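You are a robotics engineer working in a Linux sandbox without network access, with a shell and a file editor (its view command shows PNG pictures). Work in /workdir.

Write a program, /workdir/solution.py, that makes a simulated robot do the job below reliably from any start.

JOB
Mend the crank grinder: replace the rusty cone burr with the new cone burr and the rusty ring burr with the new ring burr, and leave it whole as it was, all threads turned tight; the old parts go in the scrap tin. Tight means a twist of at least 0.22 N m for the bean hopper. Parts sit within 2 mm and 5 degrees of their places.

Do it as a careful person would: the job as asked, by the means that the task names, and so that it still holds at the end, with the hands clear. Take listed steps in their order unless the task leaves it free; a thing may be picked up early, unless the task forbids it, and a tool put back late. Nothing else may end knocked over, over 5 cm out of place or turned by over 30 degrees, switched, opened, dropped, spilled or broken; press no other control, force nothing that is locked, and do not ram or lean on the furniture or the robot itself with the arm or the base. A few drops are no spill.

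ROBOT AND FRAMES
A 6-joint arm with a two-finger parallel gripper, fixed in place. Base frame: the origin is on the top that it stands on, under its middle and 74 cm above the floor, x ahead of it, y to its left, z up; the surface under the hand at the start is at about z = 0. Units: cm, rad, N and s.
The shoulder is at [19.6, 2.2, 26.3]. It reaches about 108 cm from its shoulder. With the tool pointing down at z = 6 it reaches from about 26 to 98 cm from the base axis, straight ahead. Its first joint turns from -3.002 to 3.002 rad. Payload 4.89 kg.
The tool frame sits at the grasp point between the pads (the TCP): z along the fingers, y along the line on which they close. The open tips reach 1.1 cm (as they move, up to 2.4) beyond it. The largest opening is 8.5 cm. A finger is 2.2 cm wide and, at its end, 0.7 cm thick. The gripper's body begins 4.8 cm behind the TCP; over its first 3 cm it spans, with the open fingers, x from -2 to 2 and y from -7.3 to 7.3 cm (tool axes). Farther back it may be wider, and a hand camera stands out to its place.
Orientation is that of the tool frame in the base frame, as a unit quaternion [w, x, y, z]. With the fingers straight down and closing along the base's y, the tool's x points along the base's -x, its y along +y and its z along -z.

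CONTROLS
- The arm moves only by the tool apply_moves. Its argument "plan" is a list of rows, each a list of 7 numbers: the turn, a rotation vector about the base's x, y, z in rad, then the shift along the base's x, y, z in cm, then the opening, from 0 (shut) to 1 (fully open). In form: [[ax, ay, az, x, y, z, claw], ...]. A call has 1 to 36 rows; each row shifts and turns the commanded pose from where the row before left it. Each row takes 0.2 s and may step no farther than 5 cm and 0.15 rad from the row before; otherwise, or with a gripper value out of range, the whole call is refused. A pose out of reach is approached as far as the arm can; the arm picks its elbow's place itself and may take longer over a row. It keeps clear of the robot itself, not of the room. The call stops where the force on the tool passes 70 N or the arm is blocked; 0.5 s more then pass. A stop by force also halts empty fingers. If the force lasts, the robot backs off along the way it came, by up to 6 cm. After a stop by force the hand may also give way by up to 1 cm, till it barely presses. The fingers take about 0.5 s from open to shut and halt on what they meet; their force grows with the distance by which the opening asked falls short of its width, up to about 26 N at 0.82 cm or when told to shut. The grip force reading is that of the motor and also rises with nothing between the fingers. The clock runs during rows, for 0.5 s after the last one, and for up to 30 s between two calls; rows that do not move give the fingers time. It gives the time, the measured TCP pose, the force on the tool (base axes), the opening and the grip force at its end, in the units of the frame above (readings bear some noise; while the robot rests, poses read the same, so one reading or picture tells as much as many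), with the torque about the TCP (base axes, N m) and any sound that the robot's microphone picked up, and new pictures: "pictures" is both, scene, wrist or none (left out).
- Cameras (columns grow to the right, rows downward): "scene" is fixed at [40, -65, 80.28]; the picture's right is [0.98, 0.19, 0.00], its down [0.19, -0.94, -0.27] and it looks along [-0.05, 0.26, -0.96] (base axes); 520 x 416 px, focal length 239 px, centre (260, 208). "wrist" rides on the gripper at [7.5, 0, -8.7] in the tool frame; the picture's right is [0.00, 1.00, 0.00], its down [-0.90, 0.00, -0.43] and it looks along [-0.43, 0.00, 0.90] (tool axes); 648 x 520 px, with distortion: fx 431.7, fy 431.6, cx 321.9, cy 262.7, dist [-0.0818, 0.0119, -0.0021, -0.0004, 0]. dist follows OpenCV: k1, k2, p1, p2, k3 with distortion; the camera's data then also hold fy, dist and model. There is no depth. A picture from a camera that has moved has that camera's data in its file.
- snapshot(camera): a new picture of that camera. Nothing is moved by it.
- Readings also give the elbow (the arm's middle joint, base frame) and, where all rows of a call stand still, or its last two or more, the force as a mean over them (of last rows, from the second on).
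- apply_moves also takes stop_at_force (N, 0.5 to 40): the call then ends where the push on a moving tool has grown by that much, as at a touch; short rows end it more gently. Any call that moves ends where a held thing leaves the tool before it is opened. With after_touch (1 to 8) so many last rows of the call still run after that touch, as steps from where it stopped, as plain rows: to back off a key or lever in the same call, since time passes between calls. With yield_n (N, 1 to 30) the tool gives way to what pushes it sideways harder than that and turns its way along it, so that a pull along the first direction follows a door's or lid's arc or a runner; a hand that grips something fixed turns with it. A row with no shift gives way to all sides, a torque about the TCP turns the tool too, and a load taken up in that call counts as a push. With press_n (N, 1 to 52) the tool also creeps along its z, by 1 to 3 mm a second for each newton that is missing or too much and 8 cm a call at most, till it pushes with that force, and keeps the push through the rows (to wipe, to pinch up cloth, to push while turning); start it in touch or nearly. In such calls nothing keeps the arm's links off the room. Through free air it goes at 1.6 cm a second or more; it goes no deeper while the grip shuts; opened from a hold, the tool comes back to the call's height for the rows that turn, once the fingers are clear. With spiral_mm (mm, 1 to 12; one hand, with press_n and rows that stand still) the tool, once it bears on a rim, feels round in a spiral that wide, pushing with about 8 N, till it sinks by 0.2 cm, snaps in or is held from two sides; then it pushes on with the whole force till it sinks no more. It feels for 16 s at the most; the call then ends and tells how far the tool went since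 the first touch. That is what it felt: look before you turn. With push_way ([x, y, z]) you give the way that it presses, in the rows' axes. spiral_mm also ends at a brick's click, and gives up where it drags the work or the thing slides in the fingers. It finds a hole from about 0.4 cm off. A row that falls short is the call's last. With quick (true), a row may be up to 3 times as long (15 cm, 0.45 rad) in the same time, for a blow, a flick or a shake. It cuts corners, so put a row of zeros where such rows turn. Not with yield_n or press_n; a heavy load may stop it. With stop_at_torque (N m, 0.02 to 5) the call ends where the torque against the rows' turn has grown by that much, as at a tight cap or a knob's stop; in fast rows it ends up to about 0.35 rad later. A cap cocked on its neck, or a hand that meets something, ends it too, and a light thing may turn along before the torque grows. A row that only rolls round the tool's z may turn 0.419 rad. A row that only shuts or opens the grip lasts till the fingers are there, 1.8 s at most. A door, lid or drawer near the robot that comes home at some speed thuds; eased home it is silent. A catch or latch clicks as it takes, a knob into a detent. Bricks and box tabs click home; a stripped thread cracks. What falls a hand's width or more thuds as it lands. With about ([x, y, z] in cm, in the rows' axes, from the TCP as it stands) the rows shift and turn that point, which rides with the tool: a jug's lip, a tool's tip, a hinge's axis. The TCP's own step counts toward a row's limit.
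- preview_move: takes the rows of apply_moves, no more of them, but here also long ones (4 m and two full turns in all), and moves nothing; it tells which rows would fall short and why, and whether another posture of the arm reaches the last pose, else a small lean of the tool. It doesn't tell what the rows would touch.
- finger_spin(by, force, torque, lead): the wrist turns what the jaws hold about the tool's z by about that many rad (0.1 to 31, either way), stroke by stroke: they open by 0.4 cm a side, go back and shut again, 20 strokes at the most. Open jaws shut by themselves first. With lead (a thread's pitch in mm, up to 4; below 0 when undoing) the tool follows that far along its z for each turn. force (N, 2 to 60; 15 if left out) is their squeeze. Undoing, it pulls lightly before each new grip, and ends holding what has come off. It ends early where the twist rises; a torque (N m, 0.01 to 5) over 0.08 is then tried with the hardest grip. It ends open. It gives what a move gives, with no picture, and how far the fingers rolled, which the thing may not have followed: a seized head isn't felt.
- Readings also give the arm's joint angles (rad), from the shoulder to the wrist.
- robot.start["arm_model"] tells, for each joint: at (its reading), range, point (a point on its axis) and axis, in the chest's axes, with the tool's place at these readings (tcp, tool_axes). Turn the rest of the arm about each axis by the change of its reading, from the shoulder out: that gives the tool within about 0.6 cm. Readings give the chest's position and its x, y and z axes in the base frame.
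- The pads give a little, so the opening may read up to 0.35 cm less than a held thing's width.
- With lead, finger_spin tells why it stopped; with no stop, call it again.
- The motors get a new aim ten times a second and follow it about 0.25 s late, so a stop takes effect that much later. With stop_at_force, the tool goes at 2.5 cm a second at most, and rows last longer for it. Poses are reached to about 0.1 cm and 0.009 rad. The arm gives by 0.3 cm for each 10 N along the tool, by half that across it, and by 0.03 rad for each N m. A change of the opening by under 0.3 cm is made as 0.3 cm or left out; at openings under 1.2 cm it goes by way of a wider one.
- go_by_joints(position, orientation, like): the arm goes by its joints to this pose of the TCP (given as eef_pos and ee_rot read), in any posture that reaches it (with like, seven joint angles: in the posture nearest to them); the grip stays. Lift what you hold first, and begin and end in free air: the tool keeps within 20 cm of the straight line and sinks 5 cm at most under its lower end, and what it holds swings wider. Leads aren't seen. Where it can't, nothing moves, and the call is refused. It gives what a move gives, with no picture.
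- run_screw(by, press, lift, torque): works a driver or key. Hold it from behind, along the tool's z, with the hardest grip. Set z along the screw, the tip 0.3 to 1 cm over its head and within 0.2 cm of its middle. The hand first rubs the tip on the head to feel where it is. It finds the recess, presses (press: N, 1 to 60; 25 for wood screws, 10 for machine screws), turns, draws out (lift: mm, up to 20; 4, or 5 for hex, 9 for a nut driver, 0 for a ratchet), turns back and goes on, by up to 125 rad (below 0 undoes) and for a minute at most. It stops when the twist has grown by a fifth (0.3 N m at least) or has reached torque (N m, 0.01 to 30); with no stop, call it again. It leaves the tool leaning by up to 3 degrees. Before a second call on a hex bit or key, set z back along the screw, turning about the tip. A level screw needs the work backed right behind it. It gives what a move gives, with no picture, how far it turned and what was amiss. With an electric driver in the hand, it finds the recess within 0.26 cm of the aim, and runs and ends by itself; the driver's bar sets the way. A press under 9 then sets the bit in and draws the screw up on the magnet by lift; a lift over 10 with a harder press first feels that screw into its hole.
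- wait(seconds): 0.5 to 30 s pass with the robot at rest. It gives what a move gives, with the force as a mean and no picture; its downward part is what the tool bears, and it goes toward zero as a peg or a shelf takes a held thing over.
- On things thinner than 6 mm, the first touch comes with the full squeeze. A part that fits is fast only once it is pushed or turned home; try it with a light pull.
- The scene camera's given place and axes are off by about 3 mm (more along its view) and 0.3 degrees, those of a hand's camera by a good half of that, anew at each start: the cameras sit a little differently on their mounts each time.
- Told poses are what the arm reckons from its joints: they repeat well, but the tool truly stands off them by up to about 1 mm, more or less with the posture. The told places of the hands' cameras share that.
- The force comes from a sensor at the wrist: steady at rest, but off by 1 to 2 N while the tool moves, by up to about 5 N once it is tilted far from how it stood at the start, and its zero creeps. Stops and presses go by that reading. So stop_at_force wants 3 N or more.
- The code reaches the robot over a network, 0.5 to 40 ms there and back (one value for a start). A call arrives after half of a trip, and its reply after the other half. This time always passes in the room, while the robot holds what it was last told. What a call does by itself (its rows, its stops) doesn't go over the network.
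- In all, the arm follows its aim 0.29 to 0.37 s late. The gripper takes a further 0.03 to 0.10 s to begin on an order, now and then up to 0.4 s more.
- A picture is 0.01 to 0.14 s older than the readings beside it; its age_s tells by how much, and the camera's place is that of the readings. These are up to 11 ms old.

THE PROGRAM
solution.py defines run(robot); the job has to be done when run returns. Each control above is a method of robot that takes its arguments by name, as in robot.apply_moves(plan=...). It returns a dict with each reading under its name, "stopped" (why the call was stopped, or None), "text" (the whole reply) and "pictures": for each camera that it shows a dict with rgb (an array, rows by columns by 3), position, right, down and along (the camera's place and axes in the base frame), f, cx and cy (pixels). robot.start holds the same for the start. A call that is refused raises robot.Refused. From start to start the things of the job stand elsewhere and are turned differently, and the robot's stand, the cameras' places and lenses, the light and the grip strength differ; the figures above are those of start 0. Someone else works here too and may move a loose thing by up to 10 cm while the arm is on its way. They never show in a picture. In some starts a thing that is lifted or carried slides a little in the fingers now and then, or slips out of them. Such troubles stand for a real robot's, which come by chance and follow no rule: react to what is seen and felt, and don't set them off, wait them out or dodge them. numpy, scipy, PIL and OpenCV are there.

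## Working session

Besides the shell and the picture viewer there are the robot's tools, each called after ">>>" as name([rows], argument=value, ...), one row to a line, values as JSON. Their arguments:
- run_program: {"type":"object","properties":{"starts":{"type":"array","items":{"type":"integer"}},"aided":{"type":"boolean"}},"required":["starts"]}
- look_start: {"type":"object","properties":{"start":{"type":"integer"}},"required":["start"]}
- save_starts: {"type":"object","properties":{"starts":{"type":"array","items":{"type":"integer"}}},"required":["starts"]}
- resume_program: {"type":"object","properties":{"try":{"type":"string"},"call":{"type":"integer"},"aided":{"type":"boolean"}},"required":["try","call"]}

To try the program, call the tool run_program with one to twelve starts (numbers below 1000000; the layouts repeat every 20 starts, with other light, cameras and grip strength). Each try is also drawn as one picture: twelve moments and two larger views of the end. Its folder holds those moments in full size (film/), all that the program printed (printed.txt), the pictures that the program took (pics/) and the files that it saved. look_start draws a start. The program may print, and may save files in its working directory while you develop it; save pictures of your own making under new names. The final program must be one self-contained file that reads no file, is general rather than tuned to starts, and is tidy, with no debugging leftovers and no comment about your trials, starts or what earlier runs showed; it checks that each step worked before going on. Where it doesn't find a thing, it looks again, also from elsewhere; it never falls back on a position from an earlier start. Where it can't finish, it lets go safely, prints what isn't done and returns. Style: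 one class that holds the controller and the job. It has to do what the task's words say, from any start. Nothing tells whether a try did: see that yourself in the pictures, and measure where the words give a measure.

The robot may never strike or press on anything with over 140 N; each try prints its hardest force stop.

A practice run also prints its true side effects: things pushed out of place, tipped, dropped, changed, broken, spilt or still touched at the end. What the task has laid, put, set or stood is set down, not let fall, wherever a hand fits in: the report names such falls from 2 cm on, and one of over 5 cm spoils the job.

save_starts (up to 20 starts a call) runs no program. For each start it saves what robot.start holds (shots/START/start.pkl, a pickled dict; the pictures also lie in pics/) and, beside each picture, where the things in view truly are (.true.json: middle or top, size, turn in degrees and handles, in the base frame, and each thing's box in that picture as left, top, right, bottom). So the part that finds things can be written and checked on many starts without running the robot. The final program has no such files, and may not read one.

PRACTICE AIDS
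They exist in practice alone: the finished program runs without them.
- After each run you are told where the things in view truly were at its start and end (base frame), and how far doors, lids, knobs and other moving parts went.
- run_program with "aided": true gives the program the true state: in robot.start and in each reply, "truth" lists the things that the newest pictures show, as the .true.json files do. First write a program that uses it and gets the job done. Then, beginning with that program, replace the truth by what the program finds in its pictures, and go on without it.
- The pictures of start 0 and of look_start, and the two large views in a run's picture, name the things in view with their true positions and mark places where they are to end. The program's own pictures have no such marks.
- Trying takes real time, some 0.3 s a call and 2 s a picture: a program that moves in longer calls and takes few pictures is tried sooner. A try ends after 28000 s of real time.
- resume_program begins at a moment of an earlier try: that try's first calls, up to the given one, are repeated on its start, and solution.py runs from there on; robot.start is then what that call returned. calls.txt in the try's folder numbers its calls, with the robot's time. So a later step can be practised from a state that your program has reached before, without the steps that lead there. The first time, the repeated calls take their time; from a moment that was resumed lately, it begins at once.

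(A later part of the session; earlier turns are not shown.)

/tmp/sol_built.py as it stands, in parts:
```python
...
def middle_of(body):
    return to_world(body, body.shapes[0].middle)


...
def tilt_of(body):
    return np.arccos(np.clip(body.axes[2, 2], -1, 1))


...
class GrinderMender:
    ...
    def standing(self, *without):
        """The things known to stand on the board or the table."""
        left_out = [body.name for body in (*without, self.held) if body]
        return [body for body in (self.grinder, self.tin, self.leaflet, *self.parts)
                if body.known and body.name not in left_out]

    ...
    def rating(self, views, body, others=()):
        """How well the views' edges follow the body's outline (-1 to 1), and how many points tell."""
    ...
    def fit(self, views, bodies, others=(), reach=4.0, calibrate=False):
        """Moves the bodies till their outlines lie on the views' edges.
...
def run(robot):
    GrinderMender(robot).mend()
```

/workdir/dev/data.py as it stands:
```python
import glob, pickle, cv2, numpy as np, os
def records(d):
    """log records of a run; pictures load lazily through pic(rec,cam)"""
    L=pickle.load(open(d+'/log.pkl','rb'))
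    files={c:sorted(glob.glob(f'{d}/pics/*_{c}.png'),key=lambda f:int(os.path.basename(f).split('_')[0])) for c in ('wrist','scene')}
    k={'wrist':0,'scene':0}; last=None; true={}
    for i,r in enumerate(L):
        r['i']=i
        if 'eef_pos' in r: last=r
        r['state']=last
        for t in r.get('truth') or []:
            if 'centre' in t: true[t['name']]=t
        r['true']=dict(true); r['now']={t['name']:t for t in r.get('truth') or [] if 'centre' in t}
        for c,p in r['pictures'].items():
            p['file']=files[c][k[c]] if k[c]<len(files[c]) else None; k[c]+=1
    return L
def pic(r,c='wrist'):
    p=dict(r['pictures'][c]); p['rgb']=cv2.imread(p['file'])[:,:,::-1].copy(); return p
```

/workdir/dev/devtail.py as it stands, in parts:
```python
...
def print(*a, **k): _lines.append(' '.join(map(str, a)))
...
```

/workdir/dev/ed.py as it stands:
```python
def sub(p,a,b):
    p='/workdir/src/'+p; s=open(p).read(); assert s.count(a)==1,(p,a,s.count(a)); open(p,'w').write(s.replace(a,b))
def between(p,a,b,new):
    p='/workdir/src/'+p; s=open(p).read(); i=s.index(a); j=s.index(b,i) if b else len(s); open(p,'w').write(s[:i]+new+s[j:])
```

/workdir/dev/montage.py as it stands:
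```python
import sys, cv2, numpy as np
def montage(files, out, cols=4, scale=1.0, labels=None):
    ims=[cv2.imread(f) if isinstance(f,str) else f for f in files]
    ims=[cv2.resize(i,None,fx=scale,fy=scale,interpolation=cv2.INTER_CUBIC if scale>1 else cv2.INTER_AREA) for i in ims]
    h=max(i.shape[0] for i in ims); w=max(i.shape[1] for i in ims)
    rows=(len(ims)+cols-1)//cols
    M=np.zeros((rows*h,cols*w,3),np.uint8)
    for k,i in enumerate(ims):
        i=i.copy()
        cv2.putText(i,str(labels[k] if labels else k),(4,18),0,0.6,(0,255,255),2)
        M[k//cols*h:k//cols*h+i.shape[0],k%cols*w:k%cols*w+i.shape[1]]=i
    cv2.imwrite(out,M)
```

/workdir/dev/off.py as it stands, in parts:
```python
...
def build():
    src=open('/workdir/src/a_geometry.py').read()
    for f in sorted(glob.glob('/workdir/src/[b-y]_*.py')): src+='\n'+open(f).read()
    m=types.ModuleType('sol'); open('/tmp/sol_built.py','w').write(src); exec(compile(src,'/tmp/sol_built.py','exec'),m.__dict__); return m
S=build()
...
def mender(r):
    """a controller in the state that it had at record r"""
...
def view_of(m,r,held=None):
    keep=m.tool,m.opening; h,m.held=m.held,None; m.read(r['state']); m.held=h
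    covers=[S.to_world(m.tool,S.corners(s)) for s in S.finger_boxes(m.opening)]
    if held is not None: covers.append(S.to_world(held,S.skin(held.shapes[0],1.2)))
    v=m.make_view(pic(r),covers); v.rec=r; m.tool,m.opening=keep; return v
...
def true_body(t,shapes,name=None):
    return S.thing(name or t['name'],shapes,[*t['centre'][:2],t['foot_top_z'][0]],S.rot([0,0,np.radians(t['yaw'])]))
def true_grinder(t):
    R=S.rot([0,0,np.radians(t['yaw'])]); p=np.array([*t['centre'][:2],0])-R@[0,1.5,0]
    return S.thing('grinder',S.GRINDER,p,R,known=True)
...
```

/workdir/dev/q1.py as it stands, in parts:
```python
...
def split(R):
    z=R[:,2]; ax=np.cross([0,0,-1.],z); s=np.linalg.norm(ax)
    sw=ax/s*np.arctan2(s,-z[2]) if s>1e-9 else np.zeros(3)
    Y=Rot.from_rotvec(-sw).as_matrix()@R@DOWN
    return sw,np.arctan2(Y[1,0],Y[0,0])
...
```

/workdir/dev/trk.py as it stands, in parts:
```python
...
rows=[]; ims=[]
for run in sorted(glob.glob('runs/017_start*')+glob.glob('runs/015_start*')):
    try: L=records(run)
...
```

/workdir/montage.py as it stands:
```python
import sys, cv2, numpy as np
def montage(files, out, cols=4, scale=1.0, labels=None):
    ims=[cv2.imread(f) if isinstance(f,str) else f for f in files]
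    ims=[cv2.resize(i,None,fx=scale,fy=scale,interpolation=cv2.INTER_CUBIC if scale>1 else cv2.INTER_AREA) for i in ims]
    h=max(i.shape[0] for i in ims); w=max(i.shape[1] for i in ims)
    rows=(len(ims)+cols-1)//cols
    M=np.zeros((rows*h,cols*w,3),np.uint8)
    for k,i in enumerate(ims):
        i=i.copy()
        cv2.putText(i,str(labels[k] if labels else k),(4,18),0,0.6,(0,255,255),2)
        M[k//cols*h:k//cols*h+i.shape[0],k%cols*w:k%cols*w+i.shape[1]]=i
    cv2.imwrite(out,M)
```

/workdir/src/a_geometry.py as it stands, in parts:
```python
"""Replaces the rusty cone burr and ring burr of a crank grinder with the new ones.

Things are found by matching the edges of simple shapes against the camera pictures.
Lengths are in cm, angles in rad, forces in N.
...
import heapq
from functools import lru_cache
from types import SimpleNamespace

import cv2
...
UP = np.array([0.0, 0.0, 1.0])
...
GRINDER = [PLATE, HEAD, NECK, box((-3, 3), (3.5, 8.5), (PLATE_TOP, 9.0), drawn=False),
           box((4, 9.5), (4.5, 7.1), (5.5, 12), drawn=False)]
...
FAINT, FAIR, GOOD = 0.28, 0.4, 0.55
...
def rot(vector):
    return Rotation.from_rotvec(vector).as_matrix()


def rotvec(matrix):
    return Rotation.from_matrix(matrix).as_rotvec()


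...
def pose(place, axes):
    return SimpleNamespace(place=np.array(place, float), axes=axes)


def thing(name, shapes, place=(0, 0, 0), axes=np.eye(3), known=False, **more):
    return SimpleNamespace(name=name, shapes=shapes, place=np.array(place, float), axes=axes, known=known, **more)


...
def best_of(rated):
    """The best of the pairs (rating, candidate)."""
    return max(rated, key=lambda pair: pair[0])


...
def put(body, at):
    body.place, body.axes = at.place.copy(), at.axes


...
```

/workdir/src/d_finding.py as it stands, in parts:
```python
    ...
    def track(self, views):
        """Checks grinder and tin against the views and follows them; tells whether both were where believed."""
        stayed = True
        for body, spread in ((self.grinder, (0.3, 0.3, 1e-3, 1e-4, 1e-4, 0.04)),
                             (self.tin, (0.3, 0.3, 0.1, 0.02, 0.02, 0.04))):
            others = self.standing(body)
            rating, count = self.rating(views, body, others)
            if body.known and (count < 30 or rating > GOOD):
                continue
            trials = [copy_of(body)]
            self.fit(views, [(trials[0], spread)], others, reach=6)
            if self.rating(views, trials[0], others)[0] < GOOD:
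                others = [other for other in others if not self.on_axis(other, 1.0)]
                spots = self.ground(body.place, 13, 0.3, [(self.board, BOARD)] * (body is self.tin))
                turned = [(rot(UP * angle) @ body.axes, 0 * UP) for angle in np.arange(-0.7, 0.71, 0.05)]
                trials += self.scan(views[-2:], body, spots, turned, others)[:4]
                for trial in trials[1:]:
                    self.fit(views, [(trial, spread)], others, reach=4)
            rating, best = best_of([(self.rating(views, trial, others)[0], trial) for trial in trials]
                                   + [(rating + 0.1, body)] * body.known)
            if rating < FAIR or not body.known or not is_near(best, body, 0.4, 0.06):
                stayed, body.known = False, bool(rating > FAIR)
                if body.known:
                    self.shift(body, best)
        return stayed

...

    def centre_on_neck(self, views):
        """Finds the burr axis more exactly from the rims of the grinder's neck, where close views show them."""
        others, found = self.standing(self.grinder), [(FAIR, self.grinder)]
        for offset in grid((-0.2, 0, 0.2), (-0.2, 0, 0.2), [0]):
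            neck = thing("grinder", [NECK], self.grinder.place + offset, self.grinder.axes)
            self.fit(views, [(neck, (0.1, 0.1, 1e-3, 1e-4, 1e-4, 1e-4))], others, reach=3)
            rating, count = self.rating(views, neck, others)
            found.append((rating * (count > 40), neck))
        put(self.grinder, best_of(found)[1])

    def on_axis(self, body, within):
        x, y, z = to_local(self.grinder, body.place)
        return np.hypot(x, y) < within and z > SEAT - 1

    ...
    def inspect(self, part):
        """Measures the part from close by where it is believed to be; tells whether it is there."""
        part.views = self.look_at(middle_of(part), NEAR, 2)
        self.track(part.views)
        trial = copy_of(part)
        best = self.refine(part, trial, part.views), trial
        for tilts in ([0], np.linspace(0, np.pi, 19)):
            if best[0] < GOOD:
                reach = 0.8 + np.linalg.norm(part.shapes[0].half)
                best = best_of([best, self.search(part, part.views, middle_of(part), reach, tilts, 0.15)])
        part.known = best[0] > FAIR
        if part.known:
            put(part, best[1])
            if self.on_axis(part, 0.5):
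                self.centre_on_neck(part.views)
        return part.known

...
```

View /workdir/view/a.png

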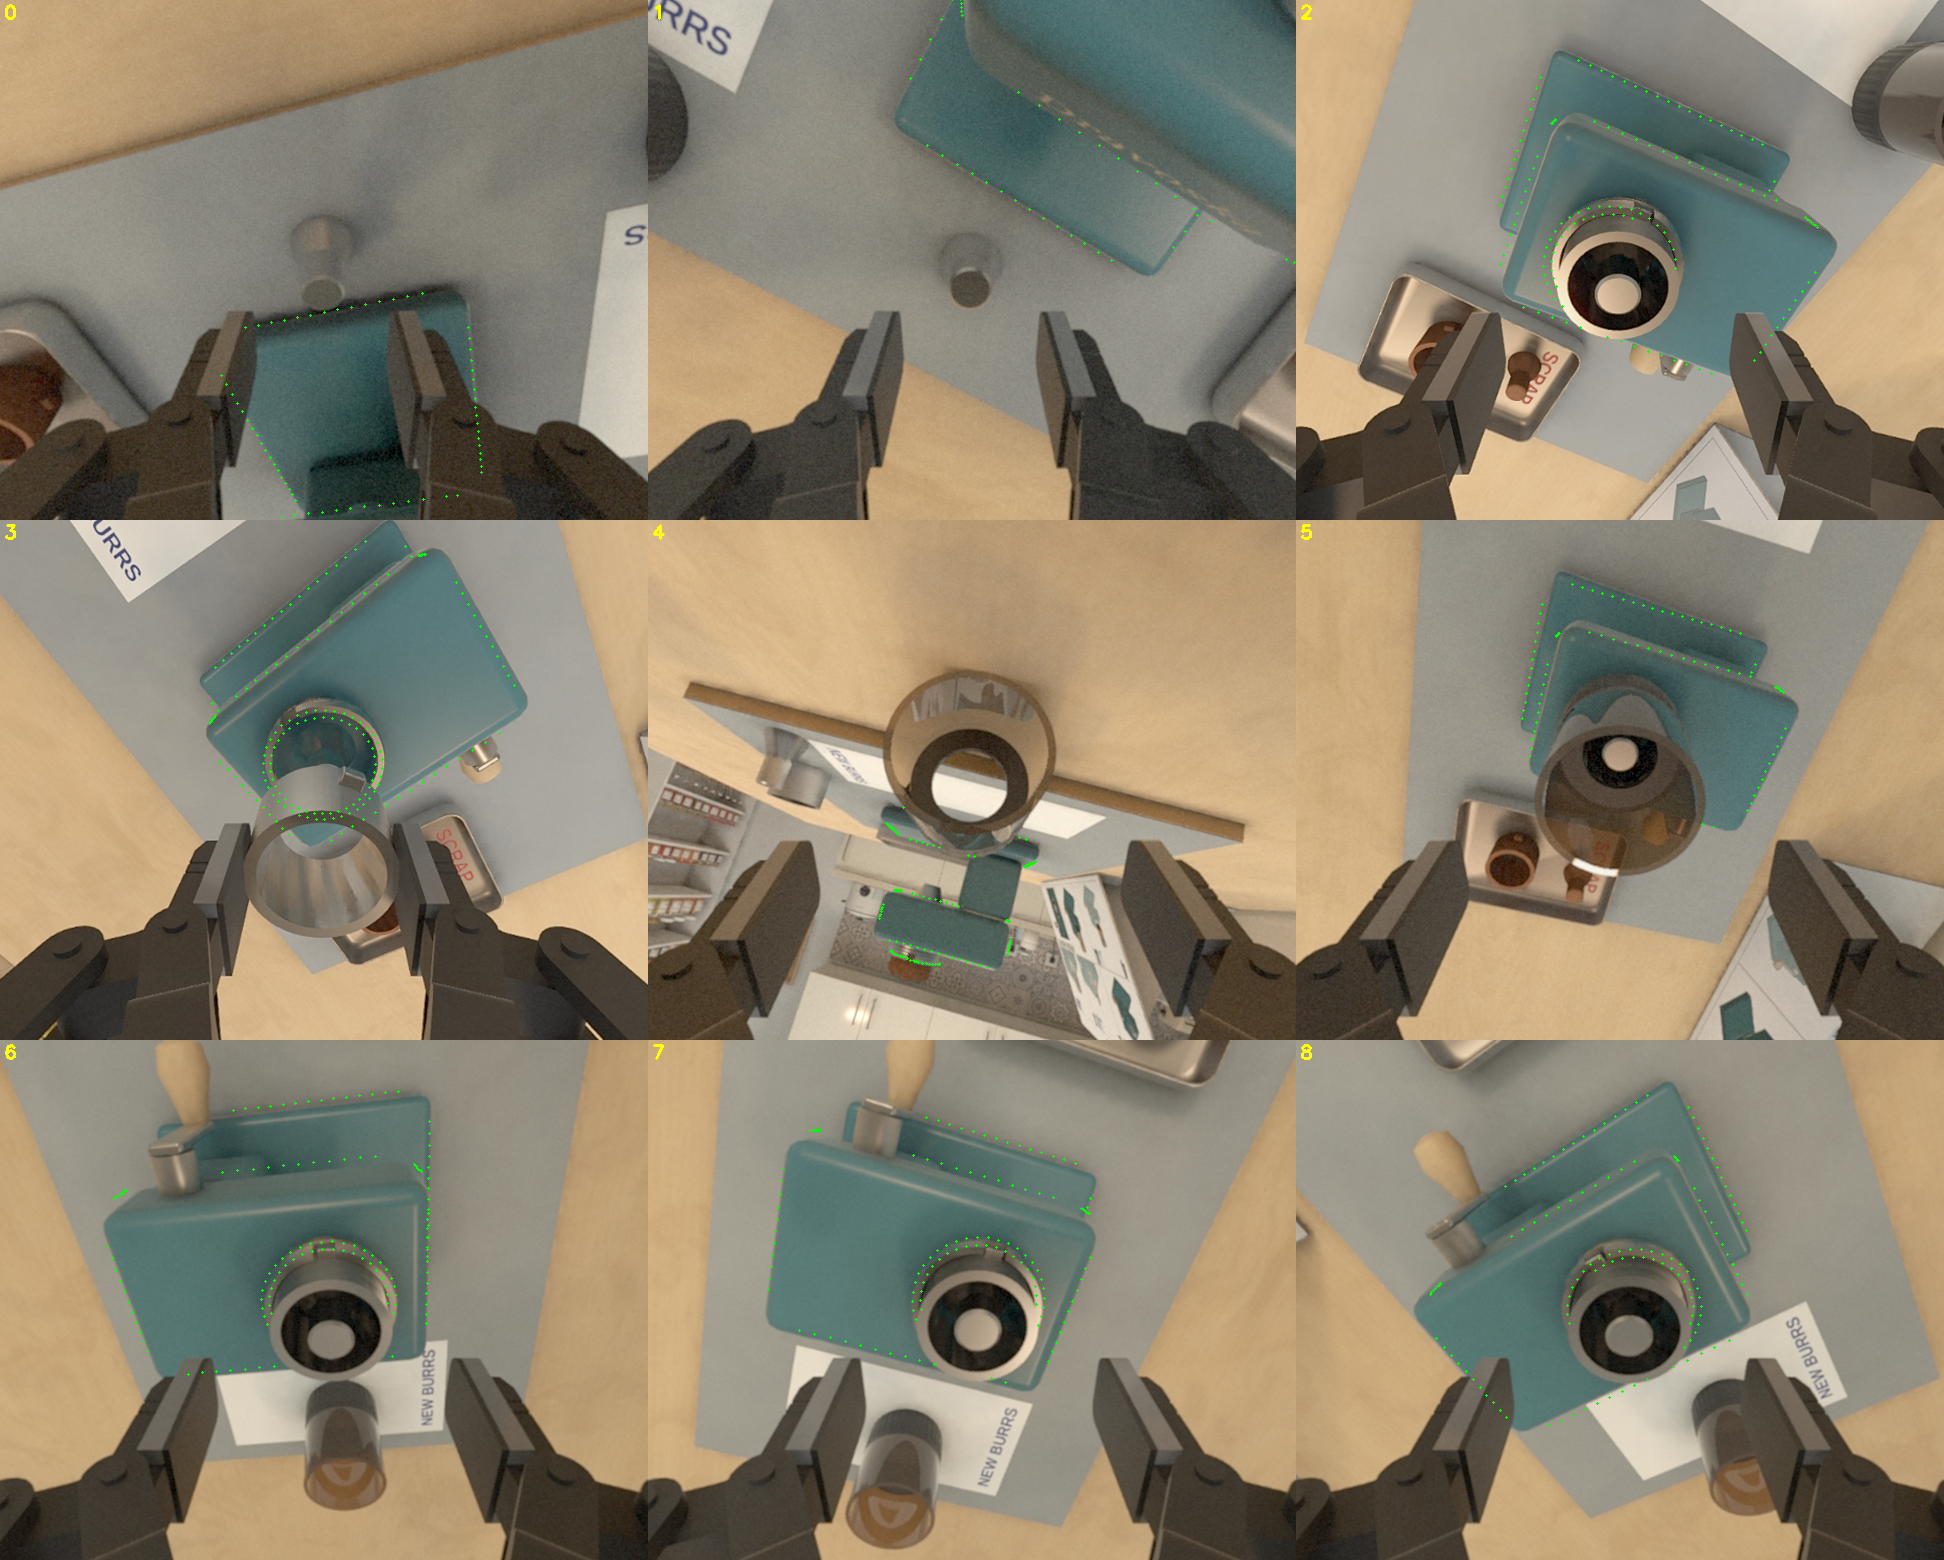

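```bash
cd /workdir && ./py - <<'E'
from ed import *
between('d_finding.py','    def centre_on_neck','    def on_axis','''    def centre_under(self, part):
        """Measures the grinder's place more exactly from the close views of a part that sits in it."""
        others, found = self.standing(self.grinder), [(GOOD, self.grinder)]
        for (x, y, _), yaw in product((self.grinder.place, part.place), (-0.04, 0, 0.04)):
            trial = thing("grinder", GRINDER, (x, y, self.grinder.place[2]), rot(UP * yaw) @ self.grinder.axes)
            self.fit(part.views, [(trial, (0.3, 0.3, 1e-3, 1e-4, 1e-4, 0.04))], others, reach=4)
            found.append((self.rating(part.views, trial, others)[0], trial))
        put(self.grinder, best_of(found)[1])

''')
sub('d_finding.py','''            if self.on_axis(part, 0.5):
                self.centre_on_neck(part.views)''','''            if self.on_axis(part, 0.8):
                self.centre_under(part)''')
sub('d_finding.py','if body.known and (count < 30 or rating > GOOD):','if body.known and (count < 30 or rating > (GOOD if count > 80 else FAINT)):')
sub('a_geometry.py','from functools import lru_cache\n','from functools import lru_cache\nfrom itertools import product\n')
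E
cat > dev/axis.py <<'E'
from off import *
import sys, time
from multiprocessing import Pool
def insp(L):
    R=[r for r in L if 'wrist' in r['pictures'] and r['tag'].startswith('inspect')]
    return list(zip(R[::2],R[1::2]))
def job(run):
    cv2.setNumThreads(1)
    L=records(run); rng=np.random.default_rng(1); out=[]
    for a,b in insp(L):
        name=a['tag'].split(':')[1]; t=b['true'].get(name)
        if not t or t['centre'][2]<14 or t['tilt']>3: continue
        m=mender(b); part=[p for p in m.parts if p.name==name][0]
        part.views=V=[view_of(m,r) for r in (a,b)]
        g=true_grinder(b['true']['crank grinder']); tb=true_body(t,part.shapes); g.place[:2]=0.5*(g.place[:2]+tb.place[:2])
        S.put(part,tb); part.known=True
        m.fit(V,[(part,(0.1,0.1,0.1,1e-4,1e-4,1e-4))],m.standing(part),reach=3)
        s=''
        for k in range(3):
            S.put(m.grinder,S.pose(g.place+[*rng.uniform(-.3,.3,2)*bool(k),0],S.rot([0,0,rng.uniform(-.06,.06)*bool(k)])@g.axes))
            t0=time.process_time(); m.centre_under(part)
            s+=' | %5.2f %5.2f %4.1f'%(*(m.grinder.place-part.place)[:2],np.degrees(S.rotvec(m.grinder.axes@g.axes.T)[2]))
        out.append('%s %3d %s%s  %.1fs'%(run[-2:],b['i'],name[:9].ljust(9),s,time.process_time()-t0))
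    return out
with Pool(4) as p:
    for o in p.map(job,sorted(glob.glob('runs/017_start*'))): print('\n'.join(o))
E
nproc; time OMP_NUM_THREADS=1 ./py dev/axis.py
```

```text
2
t0  27 bean hopp | -0.04  0.01 -0.1 | -0.04  0.02 -0.0 | -0.04  0.02 -0.0  0.4s
t0  62 rusty rin |  0.02 -0.00 -0.3 |  0.02 -0.00 -0.3 |  0.02 -0.00 -0.4  0.4s
t0  96 rusty con | -0.00 -0.00 -0.4 | -0.00 -0.00 -0.3 | -0.00 -0.00 -0.4  0.5s
t0 204 new cone  |  0.00 -0.03 -0.5 |  0.00 -0.03 -0.5 |  0.00 -0.02 -0.5  0.5s
t0 240 new ring  |  0.00 -0.01 -0.7 |  0.00 -0.01 -0.7 |  0.00 -0.01 -0.6  0.5s
t0 269 new ring  |  0.03 -0.03 -0.2 |  0.03 -0.03 -0.2 |  0.03 -0.03 -0.1  0.5s
t0 302 bean hopp |  0.01 -0.01  0.2 |  0.01 -0.01  0.2 |  0.01 -0.01  0.2  0.4s
t2  27 bean hopp | -0.05  0.02 -0.0 | -0.05  0.04  0.0 | -0.05  0.04  0.1  0.4s
t2  62 rusty rin |  0.00 -0.02 -0.1 |  0.00 -0.02  0.0 |  0.00 -0.02 -0.1  0.4s
t2  96 rusty con | -0.00  0.00 -0.2 | -0.00  0.00 -0.1 | -0.00  0.00 -0.2  0.5s
t2 159 new cone  | -0.01  0.00 -0.4 |  0.00 -0.01 -0.5 |  0.01  0.01 -0.1  0.5s
t2 195 new ring  | -0.03 -0.07 -0.2 | -0.04 -0.05  0.0 | -0.02 -0.07 -0.4  0.5s
t2 228 bean hopp | -0.02 -0.03 -0.3 | -0.02 -0.03 -0.3 | -0.02 -0.04 -0.2  0.4s
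t3  26 bean hopp | -0.02 -0.01  0.1 | -0.02 -0.01  0.1 | -0.02 -0.01  0.2  0.4s
t3  66 rusty rin | -0.06 -0.03  0.5 | -0.06 -0.03  0.4 | -0.06 -0.05  0.3  0.4s
t3 100 rusty con | -0.04 -0.01  0.4 | -0.04 -0.01  0.4 | -0.04 -0.01  0.4  0.5s
t3 163 new cone  |  0.01 -0.04  0.3 |  0.01 -0.04  0.3 |  0.01 -0.04  0.6  0.5s
t3 199 new ring  | -0.01 -0.02  0.3 | -0.01 -0.02  0.3 | -0.01 -0.02  0.3  0.5s
t3 228 new ring  |  0.01 -0.04  0.3 |  0.01 -0.04  0.3 |  0.01 -0.04  0.3  0.5s
t3 258 new ring  | -0.05 -0.06 -0.3 | -0.02 -0.03 -0.3 | -0.04 -0.07 -0.5  0.5s
t3 291 bean hopp |  0.00 -0.02  0.5 |  0.00 -0.02  0.5 |  0.00 -0.02  0.5  0.4s
t4  26 bean hopp | -0.01  0.00  0.2 | -0.01  0.00  0.2 | -0.01  0.00  0.2  0.4s
t4  61 rusty rin |  0.03  0.00  0.4 |  0.03  0.00  0.4 |  0.03 -0.01  0.2  0.4s
t4  95 rusty con |  0.00  0.01  0.4 |  0.00  0.01  0.4 |  0.00  0.01  0.5  0.5s
t4 157 new cone  |  0.00  0.01  0.4 | -0.00  0.01  0.1 | -0.00  0.02  0.7  0.5s
t4 193 new ring  |  0.03 -0.03  0.4 |  0.02 -0.03  0.3 |  0.03 -0.03  0.4  0.5s
t4 226 bean hopp |  0.03 -0.01 -0.1 |  0.03 -0.01 -0.1 |  0.03 -0.01 -0.1  0.5s
t5  26 bean hopp | -0.01  0.05 -0.1 | -0.01  0.05 -0.2 | -0.01  0.05 -0.1  0.4s
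t5 104 rusty rin |  0.02 -0.01 -0.3 |  0.02 -0.01 -0.4 |  0.02 -0.01 -0.4  0.4s
t5 138 rusty con |  0.01  0.01 -0.4 |  0.01  0.01 -0.4 |  0.01  0.01 -0.4  0.4s
t5 201 new cone  | -0.01  0.01 -0.5 | -0.01  0.02 -0.4 | -0.00  0.02 -0.3  0.4s
t5 237 new ring  | -0.01 -0.05 -0.5 | -0.01 -0.05 -0.6 | -0.01 -0.05 -0.4  0.4s
t5 271 bean hopp |  0.02 -0.00 -0.3 |  0.02 -0.00 -0.3 |  0.02 -0.00 -0.3  0.4s
t5 285 bean hopp |  0.01  0.04 -0.2 |  0.01  0.05 -0.2 |  0.01  0.04 -0.2  0.4s
t6  26 bean hopp | -0.02  0.02  0.1 | -0.02  0.02  0.2 | -0.02  0.02  0.2  0.4s
t6  61 rusty rin |  0.01 -0.02 -0.1 |  0.01 -0.02 -0.2 |  0.01 -0.03 -0.1  0.4s
t6  95 rusty con | -0.01 -0.02 -0.2 | -0.01 -0.02 -0.2 | -0.01 -0.02 -0.2  0.4s
t6 166 new cone  | -0.00 -0.01 -0.3 |  0.02 -0.04 -0.0 | -0.00 -0.01 -0.3  0.4s
t6 203 new ring  | -0.01 -0.01 -0.2 | -0.01 -0.01 -0.2 | -0.00 -0.02 -0.2  0.4s
t6 237 bean hopp |  0.01 -0.04  0.4 |  0.02 -0.04  0.4 |  0.02 -0.04  0.4  0.4s
t7  27 bean hopp |  0.03  0.01  0.2 |  0.06 -0.01 -0.2 |  0.03  0.01  0.1  0.4s
t7  62 rusty rin | -0.01  0.02  0.1 | -0.01  0.02  0.1 | -0.01  0.02  0.1  0.4s
t7  96 rusty con |  0.01 -0.01  0.2 |  0.01 -0.01  0.3 |  0.01 -0.01  0.2  0.4s
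t7 159 new cone  | -0.01  0.00 -0.0 |  0.02 -0.01  0.1 |  0.00 -0.00 -0.1  0.4s
t7 196 new ring  |  0.06 -0.03  0.2 |  0.06 -0.03  0.3 |  0.06 -0.03  0.3  0.4s
t7 226 new ring  | -0.04  0.03  0.1 | -0.05  0.03  0.1 | -0.04  0.02  0.5  0.4s
t7 241 new ring  | -0.04 -0.00  0.2 | -0.04 -0.00  0.2 | -0.04 -0.00  0.2  0.4s
t7 275 new ring  | -0.02  0.05  0.2 | -0.02  0.05  0.4 | -0.02  0.05  0.2  0.4s
t7 305 new ring  |  0.02 -0.04  0.3 |  0.02 -0.04  0.4 |  0.02 -0.04  0.3  0.4s
t7 335 new ring  |  0.05 -0.02 -0.1 |  0.06 -0.03  0.3 |  0.05 -0.02 -0.2  0.4s
t7 368 bean hopp | -0.04  0.04  0.1 | -0.04  0.04  0.1 | -0.04  0.04  0.1  0.4s
t9  26 bean hopp | -0.01 -0.03  0.5 | -0.01 -0.04  0.5 | -0.01 -0.04  0.5  0.4s
t9  61 rusty rin |  0.02 -0.06 -0.1 |  0.02 -0.05 -0.1 |  0.02 -0.06 -0.1  0.4s
t9  95 rusty con |  0.01 -0.03 -0.0 |  0.02 -0.03  0.1 |  0.01 -0.03 -0.0  0.4s
t9 185 new cone  |  0.03 -0.03 -0.2 |  0.03 -0.03  0.1 |  0.03 -0.03  0.1  0.4s
t9 222 new ring  |  0.02 -0.09 -0.0 |  0.02 -0.10  0.0 |  0.02 -0.10  0.1  0.4s
t9 252 new ring  | -0.03 -0.08 -0.1 | -0.03 -0.08 -0.2 | -0.03 -0.08 -0.2  0.4s
t9 285 bean hopp |  0.03 -0.09  0.0 |  0.03 -0.09  0.0 |  0.03 -0.09  0.0  0.4s
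real	0m43.990s
user	1m23.077s
sys	0m0.417s
```

```bash
cd /workdir && sed -n '/new ring/p' runs/017_start7/trace.txt | cut -c1-220; cat > dev/seatfit.py <<'E'
from off import *
import sys, time
from multiprocessing import Pool
def insp(L):
    R=[r for r in L if 'wrist' in r['pictures'] and r['tag'].startswith('inspect')]
    return list(zip(R[::2],R[1::2]))
def job(run):
    cv2.setNumThreads(1)
    L=records(run); rng=np.random.default_rng(1); out=[]
    for a,b in insp(L):
        name=a['tag'].split(':')[1]; t=b['true'].get(name)
        if not t or t['centre'][2]<14 or 'rusty' in name: continue
        m=mender(b); part=[p for p in m.parts if p.name==name][0]
        part.views=V=[view_of(m,r) for r in (a,b)]
        g=true_grinder(b['true']['crank grinder']); S.put(m.grinder,g); o=m.standing(part)
        s=''
        for h in (0,0.5,1.0):
          for sp in ((0.3,0.3,0.3,1e-4,1e-4,1e-4),(0.3,0.3,0.3,.15,.15,1e-4)):
            tr=S.thing(name,part.shapes,g.place+[0,0,part.sits+h]); m.fit(V,[(tr,sp)],o,reach=3)
            s+=' | %.2f z%5.2f t%2.0f'%(m.rating(V,tr,o)[0],S.middle_of(tr)[2]-t['centre'][2],np.degrees(S.tilt_of(tr)))
        out.append('%s %3d %s z%.1f t%d%s'%(run[-2:],b['i'],name[:9].ljust(9),t['centre'][2]-part.shapes[0].middle[2],t['tilt'],s))
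    return out
with Pool(2) as p:
    for o in p.map(job,sorted(glob.glob('runs/017_start*')+glob.glob('runs/015_start*'))): print('\n'.join(o))
E
OMP_NUM_THREADS=1 ./py dev/seatfit.py | grep -v "hopp z13"
```

```text
  [20 t38 c11.4] search:new ring 1 tilts reach 34: 0.72 at G[ -2.6 -11.    2.5] err [-0.03  0.   -0.07] tilt 0/0 yaw 49.0
  [20 t38 c27.5] survey: mount [-0.28 -0.16  0.21] [-0.17  0.05 -0.04] | grinder err [ 0.    0.01 -0.05] tilt 0/0 yaw 135.0 | scrap tin err [-0.13 -0.05 -0.13] tilt 0/0 yaw 135.0 | bean hopper err [-0.04 -0.04 -0.06] til
  [166 t367 c0.4] inspect:new ring True 0.69 G[ -2.6 -11.    2.5] z 0.97 err [-0.03 -0.02 -0.13] tilt 0/0 yaw 49.0
  [175 t381 c0.4] pick_up:new ring w 4.28 grip [-0.02  0.    3.7 ] skew 0.0 lean 0 roll 0.5
  [179 t385 c0.0] measure_grip:new ring 0.71 grip [-0.02 -0.05  3.68] skew 0.3 err [-0.08  0.02 -0.02] tilt 0/0 yaw 35.0
  [182 t391 c0.0] lower:new ring above -0.20 z 14.70 err [-0.01 -0.05  0.5 ] tilt 0/0 yaw 35.0
  [184 t402 c0.0] turn:new ring 3.24 True roll -1.188 z 14.27 Tz -0.01 err [ 0.1  -0.07  0.37] tilt 0/0 yaw 135.0
  [185 t403 c0.0] turn:new ring -0.05 False roll -1.138 z 14.33 Tz 0.14 err [ 0.01 -0.05  0.33] tilt 0/1 yaw 133.0
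  [196 t417 c0.6] inspect:new ring True 0.76 G[-0.1 -0.  15.1] z 13.58 err [ 0.01 -0.07 -0.03] tilt 5/0 yaw 133.0 | grinder err [-0.36  0.21 -0.05] tilt 0/0 yaw 135.0 off [-0.52 -0.04]
  [205 t431 c0.7] pick_up:new ring w 4.28 grip [0.01 0.   3.85] skew 0.0 lean 5 roll -0.6
  [209 t434 c0.0] measure_grip:new ring 0.76 grip [ 0.13 -0.04  3.83] skew 3.8 err [-0.03 -0.05 -0.1 ] tilt 4/4 yaw 141.0
  [212 t439 c0.0] lower:new ring above -0.06 z 14.85 err [ 0.02 -0.1  -0.05] tilt 0/2 yaw 141.0
  [213 t450 c0.3] bring_to_axis:new ring SPIRAL z 14.14 err [ 0.01 -0.   -0.16] tilt 0/3 yaw 140.0 time: 449.7
  [214 t451 c0.0] turn:new ring -3.24 True roll -0.549 z 13.97 Tz -0.01 err [ 0.   -0.14 -0.13] tilt 1/3 yaw 134.0
  [215 t452 c0.0] turn:new ring 0.05 False roll -0.594 z 14.07 Tz -0.01 err [ 0.01 -0.13 -0.13] tilt 1/3 yaw 136.0
  [226 t466 c0.3] inspect:new ring True 0.77 G[-0.2 -0.1 14.9] z 13.47 err [ 0.01 -0.12 -0.14] tilt 6/0 yaw 136.0 | grinder err [-0.26  0.21 -0.05] tilt 0/0 yaw 135.0 off [-0.64 -0.12]
Trying again with the new ring burr: something has been moved.
  [241 t490 c0.7] search:new ring 1 tilts reach 4: 0.63 at G[ 0.1  0.1 15.5] err [-0.28  0.02  0.44] tilt 0/0 yaw 136.0
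  [241 t490 c1.3] inspect:new ring True 0.65 G[ 0.1  0.1 15.5] z 14.04 err [-0.28  0.02  0.44] tilt 0/0 yaw 136.0 | grinder err [ 0.02  0.01 -0.05] tilt 0/0 yaw 135.0 off [0.14 0.08]
  [250 t503 c0.3] pick_up:new ring w 4.31 grip [ 0.04 -0.    3.73] skew 0.1 lean 0 roll -0.4
  [254 t506 c0.1] measure_grip:new ring 0.78 grip [-0.1  -0.03  4.17] skew 0.7 err [-0.02 -0.02 -0.07] tilt 1/0 yaw 149.0
Trying again with the new ring burr: the new ring burr has shifted in the fingers.
  [259 t511 c0.0] measure_grip:new ring 0.75 grip [-0.1  -0.01  4.2 ] skew 0.6 err [-0.03 -0.01 -0.06] tilt 0/1 yaw 164.0
  [262 t517 c0.0] lower:new ring above -0.82 z 14.08 err [-0.02 -0.06 -0.12] tilt 0/0 yaw 164.0
  [263 t520 c0.0] turn:new ring -3.24 True roll -0.398 z 13.88 Tz 0.0 err [-0.01 -0.02 -0.12] tilt 0/0 yaw 134.0
  [264 t522 c0.0] turn:new ring 0.05 False roll -0.441 z 13.94 Tz -0.01 err [-0.01 -0.01 -0.06] tilt 0/0 yaw 137.0
  [275 t536 c0.6] inspect:new ring True 0.80 G[-0.  0. 15.] z 13.47 err [-0.03  0.03 -0.13] tilt 0/0 yaw 137.0 | grinder err [ 0.24 -0.   -0.05] tilt 0/0 yaw 135.0 off [0.13 0.18]
  [284 t550 c0.5] pick_up:new ring w 4.31 grip [-0.02 -0.    3.76] skew 0.0 lean 0 roll -0.2
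  [288 t554 c0.0] measure_grip:new ring 0.79 grip [ 0.   -0.04  3.71] skew 0.7 err [-0.08 -0.01 -0.1 ] tilt 1/0 yaw 167.0
  [291 t559 c0.0] lower:new ring above 0.02 z 14.92 err [-0.06 -0.05 -0.08] tilt 0/0 yaw 167.0
  [292 t564 c0.3] bring_to_axis:new ring SPIRAL z 14.03 err [-0.08 -0.   -0.17] tilt 0/0 yaw 169.0 time: 564.3
  [293 t568 c0.0] turn:new ring -3.24 True roll -0.057 z 13.81 Tz -0.01 err [-0.07  0.02 -0.19] tilt 0/0 yaw 134.0
  [294 t570 c0.0] turn:new ring 0.05 False roll -0.104 z 13.84 Tz 0.0 err [-0.07  0.02 -0.16] tilt 0/0 yaw 137.0
  [305 t584 c0.6] inspect:new ring True 0.79 G[ 0.1 -0.  15. ] z 13.53 err [-0.08  0.01 -0.07] tilt 0/0 yaw 137.0 | grinder err [ 0.19  0.04 -0.05] tilt 0/0 yaw 135.0 off [0.16 0.15]
  [314 t595 c0.4] pick_up:new ring w 4.31 grip [-0.    0.    3.74] skew 0.3 lean 0 roll -1.2
  [318 t598 c0.0] measure_grip:new ring 0.71 grip [-0.05 -0.01  3.73] skew 0.5 err [-0.06  0.02 -0.06] tilt 1/0 yaw 121.0
  [321 t604 c0.0] lower:new ring above -0.58 z 14.32 err [-0.05  0.   -0.08] tilt 0/1 yaw 121.0
  [323 t621 c0.0] turn:new ring -3.24 True roll 2.060 z 13.78 Tz -0.01 err [ 0.06  0.04 -0.22] tilt 0/0 yaw -46.0
  [324 t622 c0.0] turn:new ring 0.05 False roll 2.012 z 13.82 Tz 0.0 err [ 0.03  0.03 -0.18] tilt 0/0 yaw -43.0
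  [335 t640 c0.6] inspect:new ring True 0.74 G[ 0.1 -0.  15. ] z 13.54 err [-0.08 -0.   -0.06] tilt 0/0 yaw -43.0 | grinder err [-0.05 -0.   -0.05] tilt 0/0 yaw 135.0 off [0.08 0.04]
t1 167 new cone  z13.6 t0 | 0.65 z 0.08 t 0 | 0.67 z 0.07 t 1 | 0.65 z 0.14 t 0 | 0.66 z 0.15 t 1 | 0.30 z 1.05 t 0 | 0.33 z 1.03 t 3
t1 235 new ring  z14.2 t0 | 0.64 z-0.41 t 0 | 0.64 z-0.41 t 1 | 0.73 z 0.03 t 0 | 0.72 z 0.03 t 1 | 0.72 z 0.05 t 0 | 0.74 z 0.08 t 3
t1 283 new ring  z13.6 t0 | 0.70 z 0.03 t 0 | 0.70 z 0.04 t 1 | 0.53 z 0.72 t 0 | 0.55 z 0.67 t 2 | 0.53 z 0.78 t 0 | 0.52 z 0.79 t 1
12 169 new cone  z13.6 t0 | 0.78 z-0.05 t 0 | 0.79 z-0.05 t 0 | 0.79 z-0.03 t 0 | 0.79 z-0.03 t 0 | 0.31 z 1.12 t 0 | 0.40 z 1.10 t 4
12 240 new ring  z13.6 t0 | 0.74 z-0.10 t 0 | 0.75 z-0.09 t 2 | 0.54 z 0.70 t 0 | 0.53 z 0.71 t 2 | 0.52 z 0.80 t 0 | 0.50 z 0.86 t 2
t2  47 bean hopp z14.7 t30 | 0.18 z-0.89 t 0 | 0.15 z-0.90 t 1 | 0.13 z-0.52 t 0 | 0.11 z-0.50 t 1 | 0.12 z 0.21 t 0 | 0.12 z 0.22 t 1
t2 187 new cone  z13.6 t0 | 0.57 z 0.08 t 0 | 0.58 z 0.07 t 2 | 0.55 z 0.27 t 0 | 0.58 z 0.23 t 2 | 0.48 z 0.83 t 0 | 0.49 z 0.75 t 2
t2 226 new ring  z13.6 t0 | 0.66 z-0.12 t 0 | 0.62 z-0.14 t 2 | 0.57 z 0.64 t 0 | 0.59 z 0.65 t 4 | 0.55 z 0.97 t 0 | 0.58 z 0.90 t 2
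t0 204 new cone  z13.6 t0 | 0.66 z 0.10 t 0 | 0.65 z 0.10 t 0 | 0.65 z 0.12 t 0 | 0.65 z 0.12 t 0 | 0.39 z 0.89 t 0 | 0.44 z 0.87 t 4
t0 240 new ring  z14.2 t0 | 0.75 z-0.14 t 0 | 0.75 z-0.14 t 1 | 0.75 z-0.12 t 0 | 0.75 z-0.12 t 0 | 0.74 z-0.10 t 0 | 0.75 z-0.10 t 1
t0 269 new ring  z13.6 t0 | 0.72 z-0.08 t 0 | 0.73 z-0.08 t 1 | 0.50 z 0.71 t 0 | 0.53 z 0.66 t 5 | 0.49 z 0.82 t 0 | 0.48 z 0.81 t 3
t2 159 new cone  z13.6 t0 | 0.72 z 0.10 t 0 | 0.72 z 0.10 t 0 | 0.72 z 0.13 t 0 | 0.72 z 0.12 t 0 | 0.46 z 0.93 t 0 | 0.44 z 0.93 t 2
t2 195 new ring  z13.6 t0 | 0.76 z-0.04 t 0 | 0.80 z-0.04 t 1 | 0.64 z 0.36 t 0 | 0.62 z 0.64 t 5 | 0.55 z 0.85 t 0 | 0.60 z 0.77 t 5
t3 163 new cone  z13.6 t0 | 0.74 z 0.10 t 0 | 0.74 z 0.10 t 0 | 0.75 z 0.11 t 0 | 0.74 z 0.11 t 0 | 0.56 z 0.53 t 0 | 0.52 z 0.58 t 1
t3 199 new ring  z14.2 t0 | 0.81 z-0.03 t 0 | 0.81 z-0.03 t 0 | 0.81 z-0.03 t 0 | 0.81 z-0.03 t 0 | 0.81 z-0.03 t 0 | 0.81 z-0.03 t 0
t3 228 new ring  z13.6 t0 | 0.79 z-0.05 t 0 | 0.80 z-0.05 t 1 | 0.79 z-0.04 t 0 | 0.80 z-0.04 t 1 | 0.52 z 0.88 t 0 | 0.53 z 0.86 t 2
t3 258 new ring  z13.6 t0 | 0.75 z-0.01 t 0 | 0.73 z-0.02 t 2 | 0.54 z 0.67 t 0 | 0.55 z 0.69 t 1 | 0.54 z 0.76 t 0 | 0.52 z 0.73 t 2
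t4 157 new cone  z13.6 t0 | 0.73 z 0.08 t 0 | 0.73 z 0.08 t 0 | 0.74 z 0.09 t 0 | 0.73 z 0.09 t 0 | 0.23 z 1.28 t 0 | 0.24 z 1.22 t 2
t4 193 new ring  z13.6 t0 | 0.76 z-0.00 t 0 | 0.77 z-0.00 t 1 | 0.76 z 0.01 t 0 | 0.59 z 0.67 t 5 | 0.43 z 1.07 t 0 | 0.49 z 0.89 t 3
t5 201 new cone  z13.6 t0 | 0.70 z 0.11 t 0 | 0.70 z 0.11 t 0 | 0.71 z 0.13 t 0 | 0.71 z 0.12 t 0 | 0.35 z 1.05 t 0 | 0.36 z 1.08 t 4
t5 237 new ring  z13.6 t0 | 0.74 z-0.01 t 0 | 0.74 z-0.02 t 0 | 0.52 z 0.57 t 0 | 0.55 z 0.68 t 5 | 0.49 z 0.85 t 0 | 0.51 z 0.80 t 3
t6 166 new cone  z13.6 t0 | 0.75 z 0.08 t 0 | 0.75 z 0.08 t 0 | 0.75 z 0.09 t 0 | 0.75 z 0.09 t 0 | 0.29 z 1.04 t 0 | 0.30 z 1.04 t 3
t6 203 new ring  z13.6 t0 | 0.79 z-0.04 t 0 | 0.79 z-0.04 t 1 | 0.79 z-0.03 t 0 | 0.78 z-0.04 t 1 | 0.49 z 0.79 t 0 | 0.50 z 0.81 t 3
t7 159 new cone  z13.6 t0 | 0.73 z 0.02 t 0 | 0.73 z 0.02 t 0 | 0.73 z 0.03 t 0 | 0.73 z 0.04 t 0 | 0.30 z 1.15 t 0 | 0.31 z 1.15 t 0
t7 196 new ring  z13.6 t0 | 0.74 z-0.08 t 0 | 0.75 z-0.09 t 1 | 0.58 z 0.41 t 0 | 0.63 z 0.36 t 3 | 0.54 z 0.86 t 0 | 0.61 z 0.80 t 4
t7 226 new ring  z13.6 t0 | 0.78 z-0.07 t 0 | 0.76 z-0.07 t 1 | 0.76 z-0.04 t 0 | 0.76 z-0.05 t 0 | 0.58 z 0.77 t 0 | 0.57 z 0.79 t 2
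t7 241 new ring  z13.6 t0 | 0.78 z-0.05 t 0 | 0.79 z-0.05 t 1 | 0.78 z-0.03 t 0 | 0.78 z-0.04 t 1 | 0.53 z 1.01 t 0 | 0.56 z 0.95 t 3
t7 275 new ring  z13.6 t0 | 0.81 z-0.12 t 0 | 0.80 z-0.13 t 1 | 0.69 z 0.23 t 0 | 0.64 z 0.48 t 3 | 0.56 z 0.76 t 0 | 0.55 z 0.77 t 2
t7 305 new ring  z13.6 t0 | 0.80 z-0.09 t 0 | 0.79 z-0.09 t 0 | 0.59 z 0.66 t 0 | 0.61 z 0.63 t 5 | 0.52 z 0.96 t 0 | 0.50 z 1.05 t 2
t7 335 new ring  z13.6 t0 | 0.73 z-0.06 t 0 | 0.75 z-0.06 t 1 | 0.61 z 0.35 t 0 | 0.66 z 0.33 t 2 | 0.51 z 0.95 t 0 | 0.55 z 0.91 t 2
t9 185 new cone  z13.6 t0 | 0.68 z 0.14 t 0 | 0.69 z 0.14 t 0 | 0.68 z 0.16 t 0 | 0.69 z 0.15 t 0 | 0.27 z 1.27 t 0 | 0.30 z 1.33 t 6
t9 222 new ring  z13.6 t0 | 0.80 z 0.04 t 0 | 0.81 z 0.04 t 1 | 0.80 z 0.04 t 0 | 0.81 z 0.04 t 1 | 0.46 z 0.86 t 0 | 0.50 z 0.90 t 2
t9 252 new ring  z13.6 t0 | 0.77 z 0.01 t 0 | 0.78 z 0.01 t 0 | 0.77 z 0.01 t 0 | 0.76 z 0.01 t 0 | 0.52 z 0.87 t 0 | 0.53 z 0.90 t 2
```

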